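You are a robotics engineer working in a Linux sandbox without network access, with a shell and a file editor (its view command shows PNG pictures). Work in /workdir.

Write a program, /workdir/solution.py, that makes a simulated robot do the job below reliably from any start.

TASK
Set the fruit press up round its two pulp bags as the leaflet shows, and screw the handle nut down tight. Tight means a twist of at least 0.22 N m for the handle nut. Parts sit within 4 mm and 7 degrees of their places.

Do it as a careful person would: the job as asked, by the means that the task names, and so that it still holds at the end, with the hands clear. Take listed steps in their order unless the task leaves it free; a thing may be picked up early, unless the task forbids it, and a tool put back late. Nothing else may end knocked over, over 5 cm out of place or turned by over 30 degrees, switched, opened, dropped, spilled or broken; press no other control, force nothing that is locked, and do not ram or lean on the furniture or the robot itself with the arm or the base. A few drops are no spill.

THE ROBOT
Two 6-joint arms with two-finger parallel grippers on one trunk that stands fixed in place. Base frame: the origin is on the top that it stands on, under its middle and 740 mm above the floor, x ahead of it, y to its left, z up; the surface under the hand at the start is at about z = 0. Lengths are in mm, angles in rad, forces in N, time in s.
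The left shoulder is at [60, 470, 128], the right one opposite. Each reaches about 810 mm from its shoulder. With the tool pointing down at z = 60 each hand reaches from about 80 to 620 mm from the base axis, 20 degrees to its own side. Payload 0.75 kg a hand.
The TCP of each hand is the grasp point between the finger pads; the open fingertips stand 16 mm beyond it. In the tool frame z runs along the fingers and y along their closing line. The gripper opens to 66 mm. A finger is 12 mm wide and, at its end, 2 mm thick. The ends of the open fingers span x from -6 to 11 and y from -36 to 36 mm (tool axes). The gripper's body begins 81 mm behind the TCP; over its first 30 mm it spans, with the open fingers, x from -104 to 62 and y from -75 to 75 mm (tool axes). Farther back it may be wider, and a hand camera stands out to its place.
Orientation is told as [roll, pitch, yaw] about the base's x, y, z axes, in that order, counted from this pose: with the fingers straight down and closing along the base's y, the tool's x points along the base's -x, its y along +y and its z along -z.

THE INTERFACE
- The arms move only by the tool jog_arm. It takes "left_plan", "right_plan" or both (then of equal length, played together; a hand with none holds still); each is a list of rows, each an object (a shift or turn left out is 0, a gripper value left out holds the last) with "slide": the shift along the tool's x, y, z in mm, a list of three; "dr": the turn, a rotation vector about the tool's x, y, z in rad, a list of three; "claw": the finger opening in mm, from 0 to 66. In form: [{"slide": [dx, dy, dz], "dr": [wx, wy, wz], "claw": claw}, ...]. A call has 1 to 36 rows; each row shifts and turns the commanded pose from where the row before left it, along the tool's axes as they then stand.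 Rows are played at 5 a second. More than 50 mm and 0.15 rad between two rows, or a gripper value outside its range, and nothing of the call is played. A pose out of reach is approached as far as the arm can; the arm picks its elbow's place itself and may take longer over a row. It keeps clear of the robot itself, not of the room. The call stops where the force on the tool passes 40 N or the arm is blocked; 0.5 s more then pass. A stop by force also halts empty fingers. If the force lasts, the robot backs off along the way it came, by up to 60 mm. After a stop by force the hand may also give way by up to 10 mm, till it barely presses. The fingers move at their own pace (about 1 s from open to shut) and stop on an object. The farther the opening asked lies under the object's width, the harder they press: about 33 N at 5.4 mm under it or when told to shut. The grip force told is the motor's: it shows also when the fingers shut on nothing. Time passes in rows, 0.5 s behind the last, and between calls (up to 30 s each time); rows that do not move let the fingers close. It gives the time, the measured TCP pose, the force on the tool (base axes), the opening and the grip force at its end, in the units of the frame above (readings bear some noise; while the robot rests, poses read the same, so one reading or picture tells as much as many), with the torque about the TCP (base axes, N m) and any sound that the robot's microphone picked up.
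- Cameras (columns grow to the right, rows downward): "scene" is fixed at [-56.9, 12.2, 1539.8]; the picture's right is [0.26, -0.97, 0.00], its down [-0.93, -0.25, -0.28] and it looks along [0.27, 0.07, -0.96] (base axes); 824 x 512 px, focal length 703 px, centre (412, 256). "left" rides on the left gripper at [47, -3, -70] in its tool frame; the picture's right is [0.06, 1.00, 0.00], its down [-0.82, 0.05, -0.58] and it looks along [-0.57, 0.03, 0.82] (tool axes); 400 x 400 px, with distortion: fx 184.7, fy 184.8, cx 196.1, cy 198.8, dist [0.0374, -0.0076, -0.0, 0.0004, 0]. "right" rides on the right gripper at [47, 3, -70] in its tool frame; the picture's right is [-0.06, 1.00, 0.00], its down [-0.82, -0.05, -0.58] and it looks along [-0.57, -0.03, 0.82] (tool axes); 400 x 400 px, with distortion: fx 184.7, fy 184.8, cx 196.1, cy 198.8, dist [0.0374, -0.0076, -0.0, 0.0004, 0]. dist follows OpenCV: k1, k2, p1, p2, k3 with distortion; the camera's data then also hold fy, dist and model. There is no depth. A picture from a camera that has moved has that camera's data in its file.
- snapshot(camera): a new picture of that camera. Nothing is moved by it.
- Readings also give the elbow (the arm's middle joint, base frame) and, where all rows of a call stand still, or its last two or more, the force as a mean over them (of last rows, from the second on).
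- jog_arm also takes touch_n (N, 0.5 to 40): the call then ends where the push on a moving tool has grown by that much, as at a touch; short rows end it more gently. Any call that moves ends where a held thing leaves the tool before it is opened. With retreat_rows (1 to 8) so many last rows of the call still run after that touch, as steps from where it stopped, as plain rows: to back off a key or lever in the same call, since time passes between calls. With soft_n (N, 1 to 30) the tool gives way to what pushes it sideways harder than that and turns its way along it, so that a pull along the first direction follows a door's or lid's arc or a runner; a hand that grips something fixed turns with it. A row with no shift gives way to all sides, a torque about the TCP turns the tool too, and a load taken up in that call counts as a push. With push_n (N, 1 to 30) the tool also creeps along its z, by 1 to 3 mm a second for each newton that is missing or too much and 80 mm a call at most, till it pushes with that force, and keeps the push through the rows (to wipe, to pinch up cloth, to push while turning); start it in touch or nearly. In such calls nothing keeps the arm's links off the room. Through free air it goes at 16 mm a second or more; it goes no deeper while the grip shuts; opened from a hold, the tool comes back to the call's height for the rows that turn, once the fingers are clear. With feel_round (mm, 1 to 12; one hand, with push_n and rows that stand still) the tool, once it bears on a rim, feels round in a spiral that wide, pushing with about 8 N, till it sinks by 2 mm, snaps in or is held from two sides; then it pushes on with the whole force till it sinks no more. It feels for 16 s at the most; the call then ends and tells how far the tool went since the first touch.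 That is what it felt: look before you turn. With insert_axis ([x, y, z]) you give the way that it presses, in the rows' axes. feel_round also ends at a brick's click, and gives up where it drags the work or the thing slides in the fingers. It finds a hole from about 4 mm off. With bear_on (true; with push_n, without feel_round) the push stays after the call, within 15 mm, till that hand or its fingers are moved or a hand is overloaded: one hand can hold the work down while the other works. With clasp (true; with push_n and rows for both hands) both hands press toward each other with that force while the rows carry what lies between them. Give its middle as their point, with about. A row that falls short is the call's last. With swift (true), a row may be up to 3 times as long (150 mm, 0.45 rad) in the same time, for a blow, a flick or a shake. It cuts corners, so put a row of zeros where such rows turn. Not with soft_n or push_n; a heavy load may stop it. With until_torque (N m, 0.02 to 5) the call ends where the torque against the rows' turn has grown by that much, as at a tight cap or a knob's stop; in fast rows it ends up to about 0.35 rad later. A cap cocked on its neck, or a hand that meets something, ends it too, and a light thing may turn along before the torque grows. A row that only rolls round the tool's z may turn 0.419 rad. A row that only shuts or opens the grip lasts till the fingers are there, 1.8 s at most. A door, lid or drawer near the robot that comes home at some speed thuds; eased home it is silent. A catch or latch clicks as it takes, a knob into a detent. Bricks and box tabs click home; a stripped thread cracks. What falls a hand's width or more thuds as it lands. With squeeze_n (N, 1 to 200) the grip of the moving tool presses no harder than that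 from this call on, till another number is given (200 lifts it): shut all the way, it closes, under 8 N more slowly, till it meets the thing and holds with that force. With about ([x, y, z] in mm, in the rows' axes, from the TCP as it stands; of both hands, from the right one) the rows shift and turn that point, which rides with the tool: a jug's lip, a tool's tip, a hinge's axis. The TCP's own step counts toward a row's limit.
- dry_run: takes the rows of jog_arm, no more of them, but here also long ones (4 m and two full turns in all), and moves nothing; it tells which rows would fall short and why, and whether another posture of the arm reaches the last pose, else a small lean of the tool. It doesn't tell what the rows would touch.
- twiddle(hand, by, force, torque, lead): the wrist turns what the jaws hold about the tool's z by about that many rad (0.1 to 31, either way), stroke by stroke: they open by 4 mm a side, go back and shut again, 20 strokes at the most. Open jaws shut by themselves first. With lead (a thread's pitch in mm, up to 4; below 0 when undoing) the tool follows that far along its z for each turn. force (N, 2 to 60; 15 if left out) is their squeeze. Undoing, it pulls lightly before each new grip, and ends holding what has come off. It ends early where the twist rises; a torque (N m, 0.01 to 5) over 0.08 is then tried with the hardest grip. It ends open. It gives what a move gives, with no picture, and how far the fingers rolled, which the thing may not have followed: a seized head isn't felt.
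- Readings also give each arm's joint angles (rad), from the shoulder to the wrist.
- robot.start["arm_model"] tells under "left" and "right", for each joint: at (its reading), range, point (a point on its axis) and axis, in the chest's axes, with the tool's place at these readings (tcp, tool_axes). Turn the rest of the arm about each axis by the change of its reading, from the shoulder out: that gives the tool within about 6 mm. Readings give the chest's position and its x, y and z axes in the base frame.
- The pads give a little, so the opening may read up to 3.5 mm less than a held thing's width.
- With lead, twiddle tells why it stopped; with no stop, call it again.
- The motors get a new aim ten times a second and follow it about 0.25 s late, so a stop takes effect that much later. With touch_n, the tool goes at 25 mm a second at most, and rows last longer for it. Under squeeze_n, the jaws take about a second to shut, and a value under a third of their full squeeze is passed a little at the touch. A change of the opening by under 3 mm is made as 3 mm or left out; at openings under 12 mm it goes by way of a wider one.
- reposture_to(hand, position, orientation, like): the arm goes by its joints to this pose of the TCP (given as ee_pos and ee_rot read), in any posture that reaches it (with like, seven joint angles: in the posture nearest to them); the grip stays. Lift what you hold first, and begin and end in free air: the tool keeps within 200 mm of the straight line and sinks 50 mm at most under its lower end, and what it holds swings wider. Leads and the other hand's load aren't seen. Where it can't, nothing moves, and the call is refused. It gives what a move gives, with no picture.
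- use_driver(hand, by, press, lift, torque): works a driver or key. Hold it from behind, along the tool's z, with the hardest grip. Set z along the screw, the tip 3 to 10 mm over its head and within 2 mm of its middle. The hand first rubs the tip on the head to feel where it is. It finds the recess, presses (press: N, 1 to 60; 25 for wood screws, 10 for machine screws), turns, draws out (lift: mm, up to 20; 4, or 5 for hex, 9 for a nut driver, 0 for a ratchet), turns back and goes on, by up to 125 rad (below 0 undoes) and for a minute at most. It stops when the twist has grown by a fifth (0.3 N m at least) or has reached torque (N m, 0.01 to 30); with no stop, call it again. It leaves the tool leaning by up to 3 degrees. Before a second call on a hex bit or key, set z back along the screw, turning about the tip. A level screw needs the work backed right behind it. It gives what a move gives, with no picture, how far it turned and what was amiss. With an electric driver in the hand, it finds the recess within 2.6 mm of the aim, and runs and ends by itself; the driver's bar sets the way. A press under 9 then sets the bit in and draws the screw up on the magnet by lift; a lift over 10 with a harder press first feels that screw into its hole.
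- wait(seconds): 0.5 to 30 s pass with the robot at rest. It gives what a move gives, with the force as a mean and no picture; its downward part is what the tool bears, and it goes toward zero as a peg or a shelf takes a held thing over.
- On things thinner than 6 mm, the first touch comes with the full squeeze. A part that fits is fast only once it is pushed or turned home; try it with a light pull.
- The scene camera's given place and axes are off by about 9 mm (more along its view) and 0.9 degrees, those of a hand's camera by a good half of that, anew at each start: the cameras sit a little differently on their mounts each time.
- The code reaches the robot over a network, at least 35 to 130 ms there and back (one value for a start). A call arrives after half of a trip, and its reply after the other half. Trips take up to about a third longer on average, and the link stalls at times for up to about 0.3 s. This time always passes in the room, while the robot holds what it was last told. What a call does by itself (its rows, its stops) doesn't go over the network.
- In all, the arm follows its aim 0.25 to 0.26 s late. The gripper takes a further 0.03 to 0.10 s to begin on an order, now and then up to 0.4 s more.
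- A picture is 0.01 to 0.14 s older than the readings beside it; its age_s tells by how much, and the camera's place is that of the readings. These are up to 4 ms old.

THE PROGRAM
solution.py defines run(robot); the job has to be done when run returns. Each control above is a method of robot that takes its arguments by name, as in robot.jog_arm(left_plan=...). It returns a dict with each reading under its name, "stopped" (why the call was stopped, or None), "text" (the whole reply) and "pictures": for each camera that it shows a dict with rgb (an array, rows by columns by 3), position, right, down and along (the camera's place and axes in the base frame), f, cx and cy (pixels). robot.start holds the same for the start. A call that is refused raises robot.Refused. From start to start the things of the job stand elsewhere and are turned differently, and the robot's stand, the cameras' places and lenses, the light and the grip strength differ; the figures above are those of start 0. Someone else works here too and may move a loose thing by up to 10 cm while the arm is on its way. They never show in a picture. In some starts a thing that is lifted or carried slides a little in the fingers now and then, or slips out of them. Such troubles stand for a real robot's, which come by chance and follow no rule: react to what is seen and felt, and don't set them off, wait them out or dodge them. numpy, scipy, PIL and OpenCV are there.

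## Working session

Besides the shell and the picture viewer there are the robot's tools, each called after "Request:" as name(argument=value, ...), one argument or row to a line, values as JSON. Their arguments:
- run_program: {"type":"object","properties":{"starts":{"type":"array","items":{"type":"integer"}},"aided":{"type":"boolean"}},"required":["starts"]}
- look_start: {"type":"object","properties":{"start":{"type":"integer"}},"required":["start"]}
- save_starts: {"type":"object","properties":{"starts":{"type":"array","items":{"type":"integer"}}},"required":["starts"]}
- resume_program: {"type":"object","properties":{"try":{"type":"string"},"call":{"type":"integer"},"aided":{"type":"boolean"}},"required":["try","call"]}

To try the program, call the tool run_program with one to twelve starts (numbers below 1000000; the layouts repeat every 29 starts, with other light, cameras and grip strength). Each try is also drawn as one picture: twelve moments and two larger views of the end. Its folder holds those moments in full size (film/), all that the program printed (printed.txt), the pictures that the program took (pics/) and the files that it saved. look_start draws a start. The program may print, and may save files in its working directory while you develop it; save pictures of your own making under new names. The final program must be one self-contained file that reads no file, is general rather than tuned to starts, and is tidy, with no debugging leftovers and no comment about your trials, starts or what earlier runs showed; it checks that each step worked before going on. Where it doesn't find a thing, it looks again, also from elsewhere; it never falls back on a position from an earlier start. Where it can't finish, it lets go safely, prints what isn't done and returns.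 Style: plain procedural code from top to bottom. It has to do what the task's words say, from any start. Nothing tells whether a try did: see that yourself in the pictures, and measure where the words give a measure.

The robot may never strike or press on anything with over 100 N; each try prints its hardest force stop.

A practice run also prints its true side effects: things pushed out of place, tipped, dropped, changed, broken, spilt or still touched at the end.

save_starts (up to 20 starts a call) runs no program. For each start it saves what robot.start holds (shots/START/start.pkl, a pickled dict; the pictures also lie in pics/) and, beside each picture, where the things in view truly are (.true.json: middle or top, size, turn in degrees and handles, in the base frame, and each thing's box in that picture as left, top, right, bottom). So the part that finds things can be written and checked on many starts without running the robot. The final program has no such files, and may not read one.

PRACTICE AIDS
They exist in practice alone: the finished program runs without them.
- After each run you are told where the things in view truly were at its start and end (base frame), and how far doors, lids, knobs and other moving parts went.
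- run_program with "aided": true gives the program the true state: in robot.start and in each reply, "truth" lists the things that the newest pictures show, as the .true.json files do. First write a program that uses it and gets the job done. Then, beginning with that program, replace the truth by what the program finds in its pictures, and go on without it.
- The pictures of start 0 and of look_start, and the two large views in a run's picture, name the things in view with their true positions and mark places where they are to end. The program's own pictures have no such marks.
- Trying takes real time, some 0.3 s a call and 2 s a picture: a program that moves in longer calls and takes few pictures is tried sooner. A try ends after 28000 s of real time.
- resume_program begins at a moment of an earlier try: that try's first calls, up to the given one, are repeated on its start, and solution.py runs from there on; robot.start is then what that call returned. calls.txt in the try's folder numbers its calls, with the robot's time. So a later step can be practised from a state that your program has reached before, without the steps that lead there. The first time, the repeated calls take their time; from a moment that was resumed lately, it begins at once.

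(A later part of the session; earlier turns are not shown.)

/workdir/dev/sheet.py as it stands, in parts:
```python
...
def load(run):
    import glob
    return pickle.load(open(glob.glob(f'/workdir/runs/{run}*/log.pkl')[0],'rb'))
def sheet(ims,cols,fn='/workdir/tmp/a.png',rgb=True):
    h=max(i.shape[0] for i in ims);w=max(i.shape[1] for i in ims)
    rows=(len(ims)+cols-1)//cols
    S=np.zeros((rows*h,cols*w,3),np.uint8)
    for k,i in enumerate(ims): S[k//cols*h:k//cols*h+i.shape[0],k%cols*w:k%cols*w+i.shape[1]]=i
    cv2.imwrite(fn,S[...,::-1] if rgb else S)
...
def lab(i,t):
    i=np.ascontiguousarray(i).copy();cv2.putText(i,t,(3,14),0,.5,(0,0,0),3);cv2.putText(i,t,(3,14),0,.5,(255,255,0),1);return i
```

```bash
cd /workdir && cat dev/fit.py dev/sheet.py && cat tmp/t3.py tmp/t7.py tmp/t8.py
```

```text
import numpy as np,cv2
from kin import *
def ring(r,z,n=32,c=(0,0),a0=0):
    a=a0+np.arange(n)*2*np.pi/n
    return np.c_[c[0]+r*np.cos(a),c[1]+r*np.sin(a),np.full(n,float(z))]
def poly(P,z): return np.c_[np.array(P,float),np.full(len(P),float(z))]
def rect(a,b,z,c=(0,0)): return poly(np.array([[a,b],[-a,b],[-a,-b],[a,-b]])+c,z)
def loft(rings,closed=False):
    """rings ccw seen from above, going up the outside"""
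    n=len(rings[0]);V=np.vstack(rings);F=[];m=len(rings)
    for k in range(m if closed else m-1):
        a,b=k*n,(k+1)%m*n
        for i in range(n):
            j=(i+1)%n;F+=[(a+i,a+j,b+j),(a+i,b+j,b+i)]
    if not closed:
        V=np.vstack([V,rings[0].mean(0),rings[-1].mean(0)])
        for i in range(n):
            j=(i+1)%n;F+=[(m*n,j,i),(m*n+1,(m-1)*n+i,(m-1)*n+j)]
    return V,np.array(F)
def lathe(prof,n=32,c=(0,0),closed=False): return loft([ring(r,z,n,c) for r,z in prof],closed)
def prism(P,z0,z1): return loft([poly(P,z0),poly(P,z1)])
def moved(s,M): return s[0]@M[:3,:3].T+M[:3,3],s[1]
def model(solids,lines=(),quiet=(),sharp=.85):
    V=[];F=[];o=0;nq=0
    for s in list(solids)+list(quiet):
        V.append(s[0]);F.append(s[1]+o);o+=len(s[0])
    nf=sum(len(s[1]) for s in solids)
    V=np.vstack(V);F=np.vstack(F)
    N=np.cross(V[F[:,1]]-V[F[:,0]],V[F[:,2]]-V[F[:,0]]);N/=np.linalg.norm(N,axis=1)[:,None]+1e-12
    e=np.vstack([F[:nf,[0,1]],F[:nf,[1,2]],F[:nf,[2,0]]]);f=np.tile(np.arange(nf),3)
    k=np.argsort(e.min(1)*o+e.max(1),kind='stable');i,j=k[0::2],k[1::2]
    d=(N[f[i]]*N[f[j]]).sum(1);keep=d<.9999
    A,B,N1,N2,S=V[e[i,0]][keep],V[e[i,1]][keep],N[f[i]][keep],N[f[j]][keep],(d<sharp)[keep]
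    for L in lines:
        u=np.tile([0,0,1.],(len(L),1));A=np.vstack([A,L]);B=np.vstack([B,np.roll(L,-1,0)]);N1=np.vstack([N1,u]);N2=np.vstack([N2,u]);S=np.r_[S,np.ones(len(L),bool)]
    return dict(V=V,F=F,N=N,A=A,B=B,N1=N1,N2=N2,S=S,keep=keep)
def campose(p):
    U,_,Vt=np.linalg.svd(np.array([p['right'],p['down'],p['along']]).T);return T(U@Vt,p['position'])
def proj(p,X):
    z=np.maximum(X[...,2],1e-3);x=np.clip(X[...,0]/z,-50,50);y=np.clip(X[...,1]/z,-50,50)
    if p.get('dist') is not None:
        k1,k2,p1,p2,k3=p['dist'];r2=np.minimum(x*x+y*y,3);g=1+k1*r2+k2*r2*r2+k3*r2**3
        x,y=x*g+2*p1*x*y+p2*(r2+2*x*x),y*g+p1*(r2+2*y*y)+2*p2*x*y
    return np.stack([x*p['f']+p['cx']+PIX,y*p.get('fy',p['f'])+p['cy']+PIX],-1)
PIX=0.0
def ray(p,uv):
    uv=np.asarray(uv,float);X=np.concatenate([np.zeros(uv.shape),np.ones(uv.shape[:-1]+(1,))],-1)
    for i in range(12): X[...,:2]+=(uv-proj(p,X))/p['f']
    return X
def app(M,X): return X@M[:3,:3].T+M[:3,3]
def hidden(X,tris,tol=.8):
    """X points, tris (m,3,3) in camera frame"""
    a,b,c=tris[:,0],tris[:,1],tris[:,2]
    n=np.cross(b-a,c-a);d=(n*a).sum(1);k=d<0;a,b,c,n,d=a[k],b[k],c[k],n[k],d[k]
    X=X.astype(np.float32);f=lambda u,v:X@np.cross(u,v).T.astype(np.float32)
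    Xn=X*(1-tol/np.linalg.norm(X,axis=1))[:,None]
    return ((f(a,b)<=0)&(f(b,c)<=0)&(f(c,a)<=0)&(Xn@n.T<d)).any(1)
def samples(p,m,M,occ=None,mask=None,gap=3.):
    """edge samples: index, fraction, silhouette flag"""
    c=inv(M)[:3,3];w=c-m['A'];wn=np.linalg.norm(w,axis=1);f1=(w*m['N1']).sum(1)/wn;f2=(w*m['N2']).sum(1)/wn
    sil=(f1>0)!=(f2>0);k=np.where(sil|(m['S']&(f1>0)&(f2>0)))[0]
    a,b=app(M,m['A'][k]),app(M,m['B'][k]);ok=(a[:,2]>5)|(b[:,2]>5);k,a,b=k[ok],a[ok],b[ok]
    L=np.minimum(np.linalg.norm(proj(p,a)-proj(p,b),axis=1),400)/gap;cs=np.r_[0,np.cumsum(L)];s=np.arange(.5,cs[-1]);i=np.searchsorted(cs,s)-1;t=(s-cs[i])/L[i]
    X=a[i]+(b[i]-a[i])*t[:,None];uv=proj(p,X);H,W=p['rgb'].shape[:2]
    ok=(X[:,2]>5)&(uv[:,0]>3)&(uv[:,0]<W-4)&(uv[:,1]>3)&(uv[:,1]<H-4)
    if mask is not None: ok[ok]=~mask[np.round(uv[ok,1]).astype(int),np.round(uv[ok,0]).astype(int)]
    tr=app(M,m['V'])[m['F']]
    if occ is not None: tr=np.vstack([tr,occ])
    ok[ok]=~hidden(X[ok],tr)
    return k[i][ok],t[ok],sil[k[i]][ok]
def pts(m,i,t): return m['A'][i]+(m['B'][i]-m['A'][i])*t[:,None],m['B'][i]-m['A'][i]
def normals(p,M,X,D):
    Xc=app(M,X);uv=proj(p,Xc);tn=proj(p,Xc+.01*(D/np.linalg.norm(D,axis=1)[:,None])@M[:3,:3].T)-uv;tn/=np.linalg.norm(tn,axis=1)[:,None]+1e-12
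    return uv,np.c_[-tn[:,1],tn[:,0]]
def search(p,uv,n,R,thr=2.5):
    if 'f32' not in p: p['f32']=cv2.GaussianBlur(p['rgb'].astype(np.float32),(0,0),.6)
    s=np.arange(-R-1,R+1.01,.5);tn=np.c_[n[:,1],-n[:,0]];P=0
    for o in (-1.2,0,1.2):
        q=(uv[:,None]+s[None,:,None]*n[:,None]+o*tn[:,None]).astype(np.float32)
        P=P+cv2.remap(p['f32'],q[...,0],q[...,1],cv2.INTER_CUBIC,borderMode=cv2.BORDER_REPLICATE)/3
    g=np.linalg.norm(P[:,2:]-P[:,:-2],axis=2)/1.732;s=s[1:-1]
    l,c,r=g[:,:-2],g[:,1:-1],g[:,2:];pk=(c>l)&(c>=r)&(c>thr)
    off=s[1:-1]+.25*(l-r)/np.minimum(l-2*c+r,-1e-6)
    st=np.where(pk,c,0);k=np.argsort(-st,1)[:,:4]
    return np.take_along_axis(off,k,1),np.take_along_axis(st,k,1)
def step(x): return T(rv(x[3:]),x[:3])
def fitpose(p,m,M,sig=(10,10,10,.1,.1,.1),Rs=(12,8,5,3,2),occ=None,mask=None,ctr=(0,0,0)):
    """M: model->camera. perturbation in the model frame"""
    M0=M.copy();W0=np.diag(1/np.array(sig,float)**2)
    for R in Rs:
        i,t,sil=samples(p,m,M,occ,mask)
        if len(i)<8: return M,None
        X,D=pts(m,i,t);uv,n=normals(p,M,X,D);off,st=search(p,uv,n,R)
        for it,sg in enumerate(np.geomspace(R/2,max(R/5,.35),4)):
            cur=((proj(p,app(M,X))-uv)*n).sum(1)
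            J=np.stack([((proj(p,app(M@step(e),X))-uv)*n).sum(1)-cur for e in np.diag([.01]*3+[1e-4]*3)],1)/np.array([.01]*3+[1e-4]*3)
            d=off-cur[:,None];w=np.minimum(st/10,1.5)*np.exp(-.5*(d/sg)**2);ws=w.sum(1);r=(w*d).sum(1)/(ws+1e-9);ww=ws/(ws+.3)/max(sg,.6)**2
            E=inv(M0)@M;x=np.r_[E[:3,3],lg(E[:3,:3])]
            H=J.T@(J*ww[:,None]);M=M@step(np.linalg.solve(H+W0,J.T@(ww*r)-W0@x))
    good=(np.abs(d)<1)&(st>0)
    return M,dict(n=len(i),frac=good.any(1).mean(),H=H,uv=uv,nrm=n,r=r,ws=ws,i=i,t=t,rms=np.sqrt((r[good.any(1)]**2).mean()))
def fingermask(p):
    g=p['rgb'].max(2)<60;g[:140]=False
    g=cv2.morphologyEx(g.astype(np.uint8),cv2.MORPH_OPEN,np.ones((5,5)))
    n,l=cv2.connectedComponents(g);keep=set(l[200:,0])|set(l[200:,-1])|set(l[-1]);keep.discard(0)
    return cv2.dilate(np.isin(l,list(keep)).astype(np.uint8),np.ones((7,7)))>0
def overlay(p,items,f=3,box=None,mask=None,pad=15,size=None):
    U=[]
    for m,M in items:
        i,t,sil=samples(p,m,M,None,mask,gap=2);U.append(proj(p,app(M,pts(m,i,t)[0])))
    U=np.vstack(U);H,W=p['rgb'].shape[:2]
    if box is None:
        lo=np.maximum(U.min(0)-pad,0).astype(int) if len(U) else (0,0);hi=np.minimum(U.max(0)+pad,[W,H]).astype(int) if len(U) else (W,H);box=(*lo,*hi)
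    if size: f=size/max(box[2]-box[0],box[3]-box[1])
    im=cv2.resize(np.ascontiguousarray(p['rgb'][box[1]:box[3],box[0]:box[2]]),None,fx=f,fy=f,interpolation=cv2.INTER_CUBIC)
    for u in U: cv2.circle(im,tuple(np.round(((u-box[:2]+.5)*f-.5)*8).astype(int)),7,(0,255,255),-1,cv2.LINE_AA,3)
    return im
def topview(p,M,z,half=90,s=5):
    g=np.arange(-half*s,half*s)/s;X=np.stack(np.broadcast_arrays(g[None],-g[:,None],float(z)),-1);uv=proj(p,app(M,X)).astype(np.float32)
    im=cv2.remap(p['rgb'],uv[...,0],uv[...,1],cv2.INTER_CUBIC)
    for a in range(-half//10*10+10,half,10):
        for b in range(-half//10*10+10,half,10): cv2.drawMarker(im,((a+half)*s,(b+half)*s),(0,0,255) if a and b else (255,0,0),cv2.MARKER_CROSS,5)
    return im
def coarse(p,m,M,R=30,mask=None,top=3):
    if 'gx' not in p:
        f=cv2.GaussianBlur(p['rgb'].astype(np.float32),(0,0),1.3);gx=cv2.Sobel(f,-1,1,0)/8;gy=cv2.Sobel(f,-1,0,1)/8
        k=(gx*gx+gy*gy).argmax(2)[...,None];gx=np.take_along_axis(gx,k,2)[...,0];gy=np.take_along_axis(gy,k,2)[...,0]
        s=1/(gx*gx+gy*gy+9);c,d=(gx*gx-gy*gy)*s,2*gx*gy*s
        if mask is not None: c[mask]=0;d[mask]=0
        p['gx'],p['gy']=np.pad(c,60),np.pad(d,60)
    i,t,sil=samples(p,m,M,None,mask)
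    if len(i)<8: return [M]
    X,D=pts(m,i,t);uv,n=normals(p,M,X,D);u=np.round(uv).astype(int)+60;S=0
    for (a,b),(nx,ny) in zip(u,n): S=S+p['gx'][b-R:b+R+1,a-R:a+R+1]*(nx*nx-ny*ny)+p['gy'][b-R:b+R+1,a-R:a+R+1]*2*nx*ny
    S=S.astype(np.float32);pk=np.argwhere(S==cv2.dilate(S,np.ones((7,7))));pk=pk[np.argsort(-S[pk[:,0],pk[:,1]])[:top]];out=[]
    c=uv.mean(0);z=app(M,X)[:,2].mean()
    for dv,du in pk-R:
        a,b=ray(p,[c,c+[du,dv]]);out.append(T(p=(b-a)*z)@M)
    return out
def bestfit(p,m,M,mask=None,R=30,top=3,Rs=(8,5,3,2),**k):
    res=[fitpose(p,m,M1,Rs=Rs,mask=mask,**k) for M1 in coarse(p,m,M,R,mask,top)]
    res=[r for r in res if r[1]]
    return max(res,key=lambda r:r[1]['frac']) if res else (M,None)
def shapefit(build,th,views,free,its=(3,2,2),sig=(10,10,10,.1,.1,.1),tsig=3):
    """views: list of [p,M,mask]"""
    th=dict(th);th0=dict(th)
    for R in its:
        m=build(th);ms=[build({**th,k:th[k]+.002}) for k in free];A=np.eye(len(free))/tsig**2;b=np.array([th0[k]-th[k] for k in free])/tsig**2;fr=[]
        for v in views:
            p,M,mask=v[:3];M,inf=fitpose(p,m,M,sig=sig,Rs=(R+1,R),mask=mask);v[1]=M
            if inf is None: continue
            fr.append((inf['frac'],inf['rms']))
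            i,t=inf['i'],inf['t'];X,D=pts(m,i,t);uv,n=normals(p,M,X,D);off,st=search(p,uv,n,R);w=np.minimum(st/10,1.5)*np.exp(-.5*(off/(R/2.5))**2);ws=w.sum(1);r=(w*off).sum(1)/(ws+1e-9);ww=ws/(ws+.3)*4
            f=lambda M,X:((proj(p,app(M,X))-uv)*n).sum(1)
            Jp=np.stack([f(M@step(e),X)/1e-4 for e in np.eye(6)*1e-4],1)
            Jt=np.stack([f(M,pts(mm,i,t)[0])/.002 if len(mm['A'])==len(m['A']) else 0*r for mm in ms],1);Jt[abs(Jt)>50]=0
            Hpp=Jp.T@(Jp*ww[:,None])+np.diag(1/np.array(sig,float)**2);Hpt=Jp.T@(Jt*ww[:,None]);K=np.linalg.solve(Hpp,Hpt)
            A+=Jt.T@(Jt*ww[:,None])-Hpt.T@K;b+=Jt.T@(ww*r)-K.T@(Jp.T@(ww*r))
        for k,d in zip(free,np.linalg.solve(A,b)): th[k]+=d
        print('frac,rms',np.mean(fr,0).round(3),{k:round(float(th[k]),2) for k in free})
    return th
def rod(a,b,r,n=12):
    a,b=np.array(a,float),np.array(b,float);d=b-a;L=np.linalg.norm(d);w=np.cross([0,0,1],d/L);s=np.linalg.norm(w)
    return moved(lathe([(r,0),(r,L)],n),T(rv(w/(s+1e-12)*np.arctan2(s,d[2]/L)),a))
import cv2,numpy as np,pickle
def load(run):
    import glob
    return pickle.load(open(glob.glob(f'/workdir/runs/{run}*/log.pkl')[0],'rb'))
def sheet(ims,cols,fn='/workdir/tmp/a.png',rgb=True):
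    h=max(i.shape[0] for i in ims);w=max(i.shape[1] for i in ims)
    rows=(len(ims)+cols-1)//cols
    S=np.zeros((rows*h,cols*w,3),np.uint8)
    for k,i in enumerate(ims): S[k//cols*h:k//cols*h+i.shape[0],k%cols*w:k%cols*w+i.shape[1]]=i
    cv2.imwrite(fn,S[...,::-1] if rgb else S)
def up(i,f): return cv2.resize(np.ascontiguousarray(i),None,fx=f,fy=f,interpolation=cv2.INTER_CUBIC)
def lab(i,t):
    i=np.ascontiguousarray(i).copy();cv2.putText(i,t,(3,14),0,.5,(0,0,0),3);cv2.putText(i,t,(3,14),0,.5,(255,255,0),1);return i
import sys;sys.path.insert(0,'dev')
from sheet import *;from fit import *
np.set_printoptions(precision=2,suppress=True)
L=load('006')
def base(t):
    s=[lathe([(t['rb'],t['zb']),(t['ro'],t['zt']),(t['ri'],t['zt']),(t['rf'],t['zf'])],64),lathe([(t['rs'],t['zf']+8),(t['rs'],t['zs']-t['ch']),(t['rt'],t['zs'])],16),
       loft([rect(t['kx'],t['ky'],t['zf']),rect(t['kx'],t['ky'],t['kz'])])]
    for a in (0,120,240):
        R=T(rz(np.radians(a)))
        s.append(moved(lathe([(t['fr'],0),(t['fr'],t['fz'])],20,(t['fd'],0)),R))
        s.append(moved(rod((t['l0'],0,6),(t['l1'],0,42),t['lr']),R))
    s.append(rod((-105,0,t['s0']),(-t['sx'],0,t['s1']),t['sr']))
    return model(s)
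th=dict(rb=106,zb=41,ro=113,zt=67,ri=109,rf=103,zf=47,rs=6.5,zs=253,ch=6,rt=4,kx=8,ky=16,kz=55,fr=14,fz=7,fd=114,l0=112,l1=92,lr=7,s0=46,s1=40,sx=132,sr=6)
if __name__=='__main__':
  V=[[L[k]['pic'],M@T(p=(0,0,5)),fingermask(L[k]['pic']),k] for k,M in pickle.load(open('tmp/base0.pkl','rb'))]
  th=shapefit(base,th,V,[k for k in th if k not in('ro','zs')],its=(4,4,3,3,3,2,2,2))
  m=base(th)
  pickle.dump((th,[(v[3],v[1]) for v in V]),open('tmp/base1.pkl','wb'))
  sheet([overlay(v[0],[(m,v[1])],size=600,mask=v[2]) for v in V[3::10]],3)
import sys;sys.path.insert(0,'dev')
from sheet import *;from fit import *
np.set_printoptions(precision=2,suppress=True,linewidth=200)
V=[]
for s in range(29):
    d=pickle.load(open(f'shots/{s}/start.pkl','rb'))
    for h in SH: V.append((d['pictures'][h],(s,h),d[h+'_grip_width'],inv(pose(d,h))@campose(d['pictures'][h])))
for r in ('006','007'):
    for l in load(r):
        if l['tag']=='fing': V.append((l['pic'],(13,l['cam']),l['r'][l['cam']+'_grip_width'],inv(pose(l['r'],l['cam']))@campose(l['pic'])))
NOM={}
for h in SH:
    Cs=np.array([v[3] for v in V if v[1][1]==h]);C=Cs.mean(0);U,_,Vt=np.linalg.svd(C[:3,:3]);C[:3,:3]=U@Vt;NOM[h]=C
    print(h,C[:3,3],Cs[:,:3,3].std(0),lg(C[:3,:3]).round(5).tolist())
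def lines(t,w):
    out=[]
    for s in (1,-1):
        a=t
        A=np.array([a[0],w/2+a[2],a[8]]);B=np.array([a[1],w/2+a[3],a[8]])
        out+=[np.array(e)*[1,s,1] for e in [(A,[a[4],w/2+a[5],-25]),(B,[a[6],w/2+a[7],-25]),([a[0],w/2+a[3],a[8]],B)]]
    return out
t=np.array([8.,-4,2,0,19,20,-17,2.5,16]);X={k:np.zeros(6) for _,k,_,_ in V}
def lines(t,w):
    out=[]
    for s,a in ((1,t[:9]),(-1,t[:9])):
        out+=[np.array(e)*[1,s,1] for e in [([a[0],w/2+a[2],a[8]],[a[4],w/2+a[5],-25]),([a[1],w/2+a[3],a[8]],[a[6],w/2+a[7],-25]),([a[0],w/2+a[3],a[8]],[a[1],w/2+a[3],a[8]])]]
    return out
t=np.array([8.4,-1.44,2.2,0.1,16.7,19.4,-15.9,4,16]);t=np.r_[t,t];t0=t.copy()
def P(t,w):
    L=lines(t,w);fr=[np.linspace(.06,.8,14),np.linspace(.06,.8,14),np.linspace(.25,.75,4)]*2
    return np.vstack([l[0]+(l[1]-l[0])*f[:,None] for l,f in zip(L,fr)]),np.vstack([np.tile(l[1]-l[0],(len(f),1)) for l,f in zip(L,fr)])
SGN=np.concatenate([[1]*14,[-1]*14,[-1]*4,[-1]*14,[1]*14,[1]*4])
keys=list(X)
G=np.stack(np.meshgrid(*[np.arange(-14,15,1.)]*3),-1).reshape(-1,3)
for p,k,w,_ in V[:58]:
    Q,D=P(t,w);M=inv(NOM[k[1]]);uv,n=normals(p,M,Q,D);n=n*SGN[:,None];U=proj(p,app(M,Q)[None]-G[:,None]).astype(np.float32);g=np.minimum(p['rgb'].max(2),110).astype(np.float32)
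    at=lambda o:cv2.remap(g,(U[...,0]+o*n[:,0]).astype(np.float32),(U[...,1]+o*n[:,1]).astype(np.float32),cv2.INTER_LINEAR)
    X[k][:3]=G[(at(-2)-at(2)).mean(1).argmax()]
for R in (4,3,3,2,2,2,2,2):
    N=18+6*len(keys);A=np.zeros((N,N));b=np.zeros(N);res=[]
    A[:18,:18]=np.eye(18)/9;b[:18]=(t0-t)/9
    for j,k in enumerate(keys):
        w0=1/np.array([3,3,3,.006,.006,.006])**2;s=slice(18+6*j,24+6*j);A[s,s]+=np.diag(w0);b[s]-=w0*X[k]
    for p,k,w,_ in V:
        M=lambda x:inv(NOM[k[1]]@step(x));Q,D=P(t,w);uv,n=normals(p,M(X[k]),Q,D);n=n*SGN[:,None]
        off,st=search(p,uv,n,R);g=p['f32'].max(2)
        at=lambda o:cv2.remap(g,*(uv[:,None]+(off+o)[...,None]*n[:,None]).astype(np.float32).transpose(2,0,1),cv2.INTER_LINEAR)
        lo,hi=at(-2.5),at(2.5)
        if (hi-lo)[st>0].mean()<0 and R==16 and k==(0,'left'): print('sign',np.sign((hi-lo)[:,0]))
        sc=st*(np.minimum(lo,hi)<75)*(abs(hi-lo)>25)*np.exp(-.5*(off/R*1.5)**2);j=sc.argmax(1);r=off[np.arange(len(j)),j];ww=(sc.max(1)>0)/(1+(r/(R/5))**2)*2
        if w<15: ww[14:32]=0;ww[46:]=0
        f=lambda x,t:((proj(p,app(M(x),P(t,w)[0]))-uv)*n).sum(1)
        J=np.stack([f(X[k],t+e)/1e-4 for e in np.eye(18)*1e-4]+[f(X[k]+e,t)/1e-5 for e in np.eye(6)*1e-5],1);i=np.r_[:18,18+6*keys.index(k)+np.arange(6)]
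        A[np.ix_(i,i)]+=J.T@(J*ww[:,None]);b[i]+=J.T@(ww*r);res+=list(r[ww>0])
        if R==2 and k[0]==13: print(k,w,np.sqrt(np.median(r[ww>0]**2)).round(2),end='; ')
    d=np.linalg.solve(A,b);t=t+d[:18]
    for j,k in enumerate(keys): X[k]=X[k]+d[18+6*j:24+6*j]
    print(R,np.median(np.abs(res)),t[:9])
XX=np.array(list(X.values()));print(XX.mean(0)*[1,1,1,57,57,57],XX.std(0)*[1,1,1,57,57,57])
for h in SH: E=NOM[h]@step(X[13,h])@inv(NOM[h]);print(h,E[:3,3],np.degrees(lg(E[:3,:3])))
ims=[]
for p,k,w,_ in [V[i] for i in (0,3,9,58,61,62,66,68)]:
    im=up(p['rgb'][130:290,80:320],2)
    for u in proj(p,app(inv(NOM[k[1]]@step(X[k])),P(t,w)[0])): cv2.circle(im,tuple(np.round(((u-[80,130]+.5)*2-.5)*8).astype(int)),8,(0,255,255),-1,cv2.LINE_AA,3)
    ims.append(im)
sheet(ims,4)
print(sorted(set((v[0]['f'],v[0]['cx'],v[0]['cy'],tuple(v[0]['dist'])) for v in V)))
import sys;sys.path.insert(0,'dev');sys.path.insert(0,'tmp')
from sheet import *;from fit import *
import t5
np.set_printoptions(precision=2,suppress=True,linewidth=200)
ks=['Tt0','Tr0','Tt1','Tr1','Tt2','Tr2','Wt0','Wt1','Wt2','J0c','J1c','J2c','J3c','J4c','J5c']
XS={h:t5.solve(t5.setup(h),ks)[1] for h in SH}
def cam(l):
    h=l['cam'];F=pose(l['r'],h);f=t5.feats(dict(h=h,q=joints(l['r'],h),F=F));y=np.array([f[k][0]*f[k][1] for k in ks]).T@XS[h]
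    return T(p=(3,0,0))@T(rv(y[3:])@F[:3,:3],F[:3,3]+y[:3])@inv(F)@campose(l['pic'])
def floor(t):
    s=[lathe([(t['ro'],0),(t['ro'],t['h']),(t['ri'],t['h']),(t['ri'],t['zs'])],64)]
    k=1/np.cos(np.pi/8)
    s.append(loft([ring(r*k,z,8,a0=np.pi/8) for r,z in [(t['oo'],t['zs']),(t['oo'],t['oh']),(t['oi'],t['oh']),(t['oi'],t['zf'])]]))
    for a in range(8): s.append(moved(prism([(t['w0'],-t['v0']),(t['ri'],-t['v1']),(t['ri'],t['v1']),(t['w0'],t['v0'])],t['zs'],t['wh']),T(rz(np.pi/8+a*np.pi/4))))
    for g in (1,-1): s.append(loft([rect(t['rl'],t['rw'],z,(g*t['rc'],0)) for z in (t['zf'],t['rh'])]))
    ln=[rect(t['sx'],t['sy'],t['zf']+.01)]
    return model(s,ln)
th=dict(ro=80,h=24,ri=75,zs=6,oo=58,oi=55,oh=22,zf=8,w0=63,v0=1.5,v1=7,wh=22,rl=14.5,rw=8.5,rc=36,rh=20,sx=20,sy=10)
if __name__=='__main__':
    L=[l for l in load('005')+load('006') if l['tag']=='floor'];m=floor(th);W=T(rz(np.radians(-89)),(287,329,0));V=[]
    for l in L:
        p=l['pic'];mk=fingermask(p);M,i=bestfit(p,m,inv(cam(l))@W,mask=mk,R=10,sig=(3,3,3,.01,.01,.02));V.append([p,M,mk])
    th=shapefit(floor,th,V,[k for k in th if k!='ro'],its=(4,4,3,3,3,2,2,2,2));m=floor(th)
    sheet([overlay(v[0],[(m,v[1])],size=640,mask=v[2],pad=4) for v in V[1:4]]+[topview(V[1][0],V[1][1],z,80,4) for z in (th['zf'],th['h'])]+[overlay(V[6][0],[(m,V[6][1])],size=640,pad=4)],3)
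    for l,v in zip(L,V): E=cam(l)@v[1];print(E[:3,3],np.degrees(lg(E[:3,:3])))
```

View /workdir/start0/pics/000_scene.png

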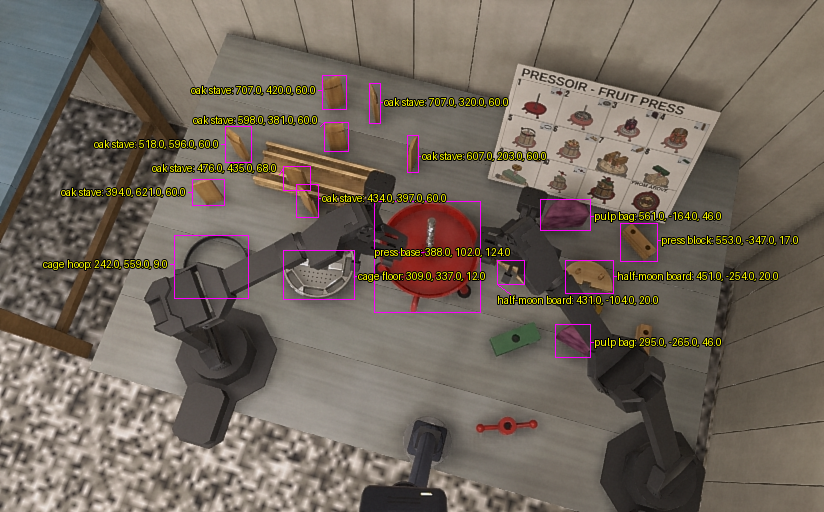

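```bash
cd /workdir && cat tmp/t10.py tmp/t11.py tmp/t5.py; python -c "
import sys;sys.path.insert(0,'dev')
from sheet import *
for r in ('005','006'):
    L=load(r);print(r,[(i,l['tag'],l['cam'][0]) for i,l in enumerate(L) if l['tag'] not in('base',)])
L=load('005')
sheet([lab(l['pic']['rgb'],str(i)+l['tag']) for i,l in enumerate(L) if l['cam']!='scene'][:20],5)
sheet([lab(l['pic']['rgb'],str(i)+l['tag']) for i,l in enumerate(L) if l['cam']!='scene'][20:40],5,'tmp/b.png')
"
```

```text
import sys;sys.path.insert(0,'dev');sys.path.insert(0,'tmp')
from sheet import *;from fit import *
np.set_printoptions(precision=2,suppress=True,linewidth=200)
def floor(t):
    s=[lathe([(t['ro'],0),(t['ro'],t['h']),(t['ri'],t['h']),(t['rb'],6)],64)]
    k=1/np.cos(np.pi/8)
    s.append(loft([ring(r*k,z,8,a0=np.pi/8) for r,z in [(t['oob'],6),(t['oo'],t['oh']),(t['oi'],t['oh']),(t['ob'],6.01)]]))
    w=lambda v0,v1,z:poly([(t['w0'],-v0),(t['w1'],-v1),(t['w1'],v1),(t['w0'],v0)],z)
    for a in range(8): s.append(moved(loft([w(t['u0'],t['u1'],6),w(t['v0'],t['v1'],t['wh'])]),T(rz(np.pi/8+a*np.pi/4))))
    for g in (1,-1): s.append(loft([rect(t['rl'],t['rw'],z,(g*t['rc'],0)) for z in (6,t['rh'])]))
    ln=[rect(t['sx'],t['sy'],6.02)]
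    return model(s,ln)
th=dict(ro=80,h=24,ri=76,rb=74,oo=58.5,oi=55.5,ob=55.5,oob=59,oh=17.5,w0=63.7,v0=1.3,w1=74.5,v1=5.9,u0=1.5,u1=6.1,wh=22,rl=15,rw=8.5,rc=38.5,rh=16.5,sx=20.5,sy=10.4)
V=pickle.load(open('tmp/floorV.pkl','rb'))
for v in V: v[1]=v[1]@T(p=(0,0,1.8))
th=shapefit(floor,th,V,list(th),its=(2,2,1.5,1.5,1.5,1.5,1.5,1.5),sig=[1e-3]*3+[1e-5]*3);m=floor(th)
sheet([overlay(v[0],[(m,v[1])],size=700,mask=v[2],pad=4) for v in (V[1],V[2])],2)
import sys;sys.path.insert(0,'dev');sys.path.insert(0,'tmp')
from t8 import *
def seg(R,x0,hw,z,n=7):
    a=np.linspace(-1,1,n)*np.arcsin(hw/R);return poly(np.r_[np.c_[R*np.cos(a),R*np.sin(a)],[[x0,hw],[x0,-hw]]]-[66.5,0],z)
def stave(t): return model([loft([seg(R,t['x0'],t['hw'],z) for R,z in [(t['R'],0),(t['R'],t['z1']),(t['R2'],t['z2']),(t['R2'],t['z3']),(t['R3'],120)]])])
def hoop(t): return model([lathe([(t['ro'],0),(t['ro'],t['h']),(t['ri'],t['h']),(t['rb'],0)],48,closed=True)]+[loft([rect((t['e']-72)/2,t['w'],z,(g*(t['e']+72)/2,0)) for z in (t['e0'],t['e1'])]) for g in (1,-1)])
def cap(R,x0,z,n=17):
    a=np.linspace(-1,1,n)*np.arccos(x0/R);return poly(np.c_[R*np.cos(a),R*np.sin(a)],z)
def bag(t): return model([loft([cap(R,x,z)-[31,0,0] for R,x,z in [(t['R0'],t['xb'],0),(t['R'],t['x0'],t['z0']),(t['R1'],t['x1'],t['z1']),(t['R2'],t['x2'],t['z2'])]])],sharp=-2)
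def board(t):
    a=np.linspace(-1,1,25)*np.arccos(t['x0']/t['R']);P=np.r_[np.c_[t['R']*np.cos(a),t['R']*np.sin(a)],[[t['x0'],t['ny']],[t['nx'],t['ny']],[t['nx'],-t['ny']],[t['x0'],-t['ny']]]]-[29.5,0]
    return model([prism(P,0,t['h'])]+[lathe([(t['pr'],t['h']),(t['pr'],t['pz']),(t['pt'],t['ph'])],16,(t['px']-29.5,g*t['py'])) for g in (1,-1)])
def block(t): return model([loft([rect(t['a'],t['b'],z) for z in (0,t['h'])])],[ring(t['r'],t['h']+.01,24,(g*t['d'],0)) for g in (1,-1)])
def plate(t): return model([loft([rect(t['a'],t['b'],z) for z in (0,t['h'])])],[ring(t['r'],t['h']+.01,24)])
def washer(t): return model([lathe([(t['R'],0),(t['R'],t['h']),(t['r'],t['h']),(t['r'],0)],32,closed=True)])
def nut(t):
    a=np.linspace(.15,np.pi-.15,8)
    return model([lathe([(t['R'],0),(t['R'],t['h']),(t['r'],t['h']),(t['r'],0)],32,closed=True)]+[rod((g*15,0,t['z']),(g*t['L'],0,t['z']),t['q']) for g in (1,-1)]+[lathe(list(zip(t['b']*np.sin(a),t['z']-t['b']*np.cos(a))),16,(g*t['L'],0)) for g in (1,-1)],sharp=.6)
P=dict(stave=(stave,dict(x0=60,hw=21,R=73,z1=98,R2=69,z2=100,z3=112,R3=66),(387,592),-128-90,['x0']),
hoop=(hoop,dict(ro=73,h=18,ri=69,rb=69.5,e=94,w=4,e0=1,e1=17),(245,547),117,['ro','h']),
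bag=(bag,dict(R0=50,xb=12,R=52,x0=10.5,z0=5,R1=52,x1=10.5,z1=86,R2=47,x2=13,z2=92),(518,-217),-172,[]),
board=(board,dict(R=58.5,x0=.5,nx=9,ny=10,h=16,pr=5,pz=36,pt=3,ph=40,px=26,py=26),(248,-102),129,['R']),
block=(block,dict(a=41,b=12,h=34,r=6.5,d=26),(334,-260),0,['a']),
plate=(plate,dict(a=50,b=20,h=24,r=9),(89,-114),0,[]),
washer=(washer,dict(R=20,h=12,r=9),(337,-75),0,[]),
nut=(nut,dict(R=17,h=40,r=8.5,z=22,L=55,q=4.5,b=8),(338,-394),0,[]))
if __name__=='__main__':
  LL=load('005')+load('006');ims=[];OUT={}
  for nm,(f,th,xy,yaw,fixed) in P.items():
    L=[l for l in LL if l['tag']==nm];m=f(th)
    def tryy(l,y): p=l['pic'];return bestfit(p,m,inv(cam(l))@T(rz(np.radians(y)),(*xy,0)),mask=fingermask(p),R=25,sig=(4,4,4,.005,.005,.1),top=2)
    ys=yaw+np.arange(0,360,90 if nm in('stave','bag','board','hoop') else 12)
    y=max(ys,key=lambda y:sum((tryy(l,y)[1] or {'frac':0})['frac'] for l in L[::2]))
    V=[[l['pic'],tryy(l,y)[0],fingermask(l['pic'])] for l in L]
    for v,l in zip(V,L): E=cam(l)@v[1];v[1]=inv(cam(l))@T(rz(np.arctan2(E[1,0],E[0,0])),E[:3,3])
    print(nm,y);import io,contextlib
    for it in range(2):
      with contextlib.redirect_stdout(io.StringIO()) as so: th=shapefit(f,th,V,[k for k in th if k not in fixed],its=(5,4,3,3,2,2),sig=(2,2,1 if fixed else .01,.002,.002,.05))
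    print(so.getvalue().splitlines()[-1]);m=f(th)
    print([((cam(l)@v[1])[:3,3].round(1).tolist()) for l,v in zip(L,V)])
    ims+=[overlay(v[0],[(m,v[1])],size=380,mask=v[2],pad=8) for v in (V[0],V[-1])+((V[len(V)//2],V[-3]) if len(V)>4 else ())]
  sheet(ims,5)
import sys;sys.path.insert(0,'dev');sys.path.insert(0,'tmp')
from fit import *;import pickle
np.set_printoptions(precision=2,suppress=True,linewidth=200)
O=[o for o in pickle.load(open('tmp/base2.pkl','rb')) if o['frac']>.8 and o['k']!=77]
W=T(p=(395,100,0))
def axes(h,q):
    A,B,C,D=frames(h,q);s=SG[h]
    ax=np.array([[0,0,s],A[:3,1],B[:3,1],s*B[:3,0],C[:3,1],s*C[:3,0]]);pt=np.array([A[:3,3],A[:3,3],B[:3,3],C[:3,3],C[:3,3],C[:3,3]])
    ms=[(1,.8,app(A,np.array([30,0,200.]))),(2,.9,app(B,np.array([170,0,0.]))),(5,.9,app(D,np.array([-8,0,-110.])))]
    tau=np.array([sum(m*ax[j]@np.cross(c-pt[j],[0,0,-9.81e-3]) for i,m,c in ms if i>=j) for j in range(6)])
    return ax,pt,tau
def tw(a,p,P): return np.r_[np.cross(a,P-p),a]
def feats(o):
    h,q,F=o['h'],o['q'],o['F'];ax,pt,tau=axes(h,q);P=F[:3,3];f={}
    for i in range(3):
        e=np.eye(3)[i]
        f['Tt%d'%i]=(np.r_[F[:3,i],0,0,0],10);f['Tr%d'%i]=(tw(F[:3,i],P,P),.03)
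        f['Wt%d'%i]=(np.r_[e,0,0,0],10);f['Wr%d'%i]=(tw(e,W[:3,3],P),.03)
    for j in range(6):
        for nm,v in dict(c=1,q=q[j],s=np.sin(q[j]),co=np.cos(q[j]),g=tau[j],sg=np.tanh(tau[j]/.05)).items():
            f[f'J{j}{nm}']=(tw(ax[j],pt[j],P)*v,.05)
            f[f'R{j}{nm}']=(tw(ax[j],P,P)*v,.05)
    return f
def setup(h):
    rows=[]
    for o in O:
        if o['h']!=h: continue
        F=o['F'];Tt=W@inv(o['M'])@inv(o['C']);y=np.r_[Tt[:3,3]-F[:3,3],lg(Tt[:3,:3]@F[:3,:3].T)]
        d=Tt[:3,3]-W[:3,3];K=np.eye(6);K[:3,3:]=-np.array([[0,-d[2],d[1]],[d[2],0,-d[0]],[-d[1],d[0],0]])
        S=K@inv(o['H']+np.eye(6)*1e-3)@K.T*9+np.diag([.3]*3+[.001]*3)**2
        rows.append((feats(o),y,np.linalg.cholesky(inv(S)).T))
    return rows
def solve(rows,ks):
    A=np.vstack([Wh@np.array([f[k][0]*f[k][1] for k in ks]).T for f,y,Wh in rows]);b=np.concatenate([Wh@y for f,y,Wh in rows])
    H=A.T@A+np.eye(len(ks));x=np.linalg.solve(H,A.T@b);r=b-A@x
    R=np.array([y-np.array([f[k][0]*f[k][1] for k in ks]).T@x for f,y,Wh in rows])
    return r@r+x@x+np.linalg.slogdet(H)[1],x,R
if __name__=='__main__':
  RW={h:setup(h) for h in SH};allk=list(RW['left'][0][0]);ks=[k for k in allk if k[0]=='T']+['Wt0','Wt1','Wr2']
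  for it in range(12):
    sc={k:sum(solve(RW[h],ks+[k])[0] for h in SH) for k in allk if k not in ks};o=sorted(sc,key=sc.get);ks.append(o[0])
    print([(k,round(sc[k])) for k in o[:4]],[np.sqrt((solve(RW[h],ks)[2]**2).mean(0))*([1]*3+[57.3]*3) for h in SH])
  for h in SH:
    _,x,R=solve(RW[h],ks);print({k:round(float(v*RW[h][0][0][k][1]*(1 if 't' in k else 57.3)),2) for k,v in zip(ks,x)})
005 [(0, 'leaf00', 'r'), (1, 'leaf01', 'r'), (2, 'leaf02', 'r'), (3, 'leaf03', 'r'), (4, 'leaf13', 'r'), (5, 'leaf12', 'r'), (6, 'leaf11', 'r'), (7, 'leaf10', 'r'), (8, 'leaf20', 'r'), (9, 'leaf21', 'r'), (10, 'leaf22', 'r'), (11, 'leaf23', 'r'), (12, 'nut', 'r'), (13, 'nut', 'r'), (14, 'block', 'r'), (15, 'block', 'r'), (16, 'board', 'r'), (17, 'board', 'r'), (18, 'plate', 'r'), (19, 'plate', 'r'), (20, 'washer', 'r'), (21, 'washer', 'r'), (22, 'floor', 'l'), (23, 'floor', 'l'), (24, 'floor', 'l'), (25, 'hoop', 'l'), (26, 'hoop', 'l'), (27, 'hoop', 'l'), (28, 'stave', 'l'), (29, 'stave', 'l'), (34, '', 's')]
006 [(0, 'fing', 'l'), (1, 'fing', 'l'), (2, 'fing', 'l'), (3, 'fing', 'l'), (4, 'fing', 'l'), (5, 'fing', 'l'), (36, 'floor', 'l'), (37, 'floor', 'l'), (38, 'floor', 'l'), (39, 'floor', 'l'), (40, 'floor', 'l'), (41, 'floor', 'l'), (42, 'floor', 'l'), (43, 'floor', 'l'), (44, 'stave', 'l'), (45, 'stave', 'l'), (46, 'stave', 'l'), (47, 'stave', 'l'), (48, 'stave', 'l'), (49, 'stave', 'l'), (50, 'stave', 'l'), (51, 'stave', 'l'), (52, 'stave', 'l'), (53, 'stave', 'l'), (84, 'bag', 'r'), (85, 'bag', 'r'), (86, 'bag', 'r'), (87, 'bag', 'r'), (88, 'bag', 'r'), (89, 'bag', 'r'), (90, 'bag', 'r'), (91, 'bag', 'r'), (92, 'hand', 'r'), (93, 'hand', 'r'), (94, 'hand', 'r'), (95, 'hand', 'r')]
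```

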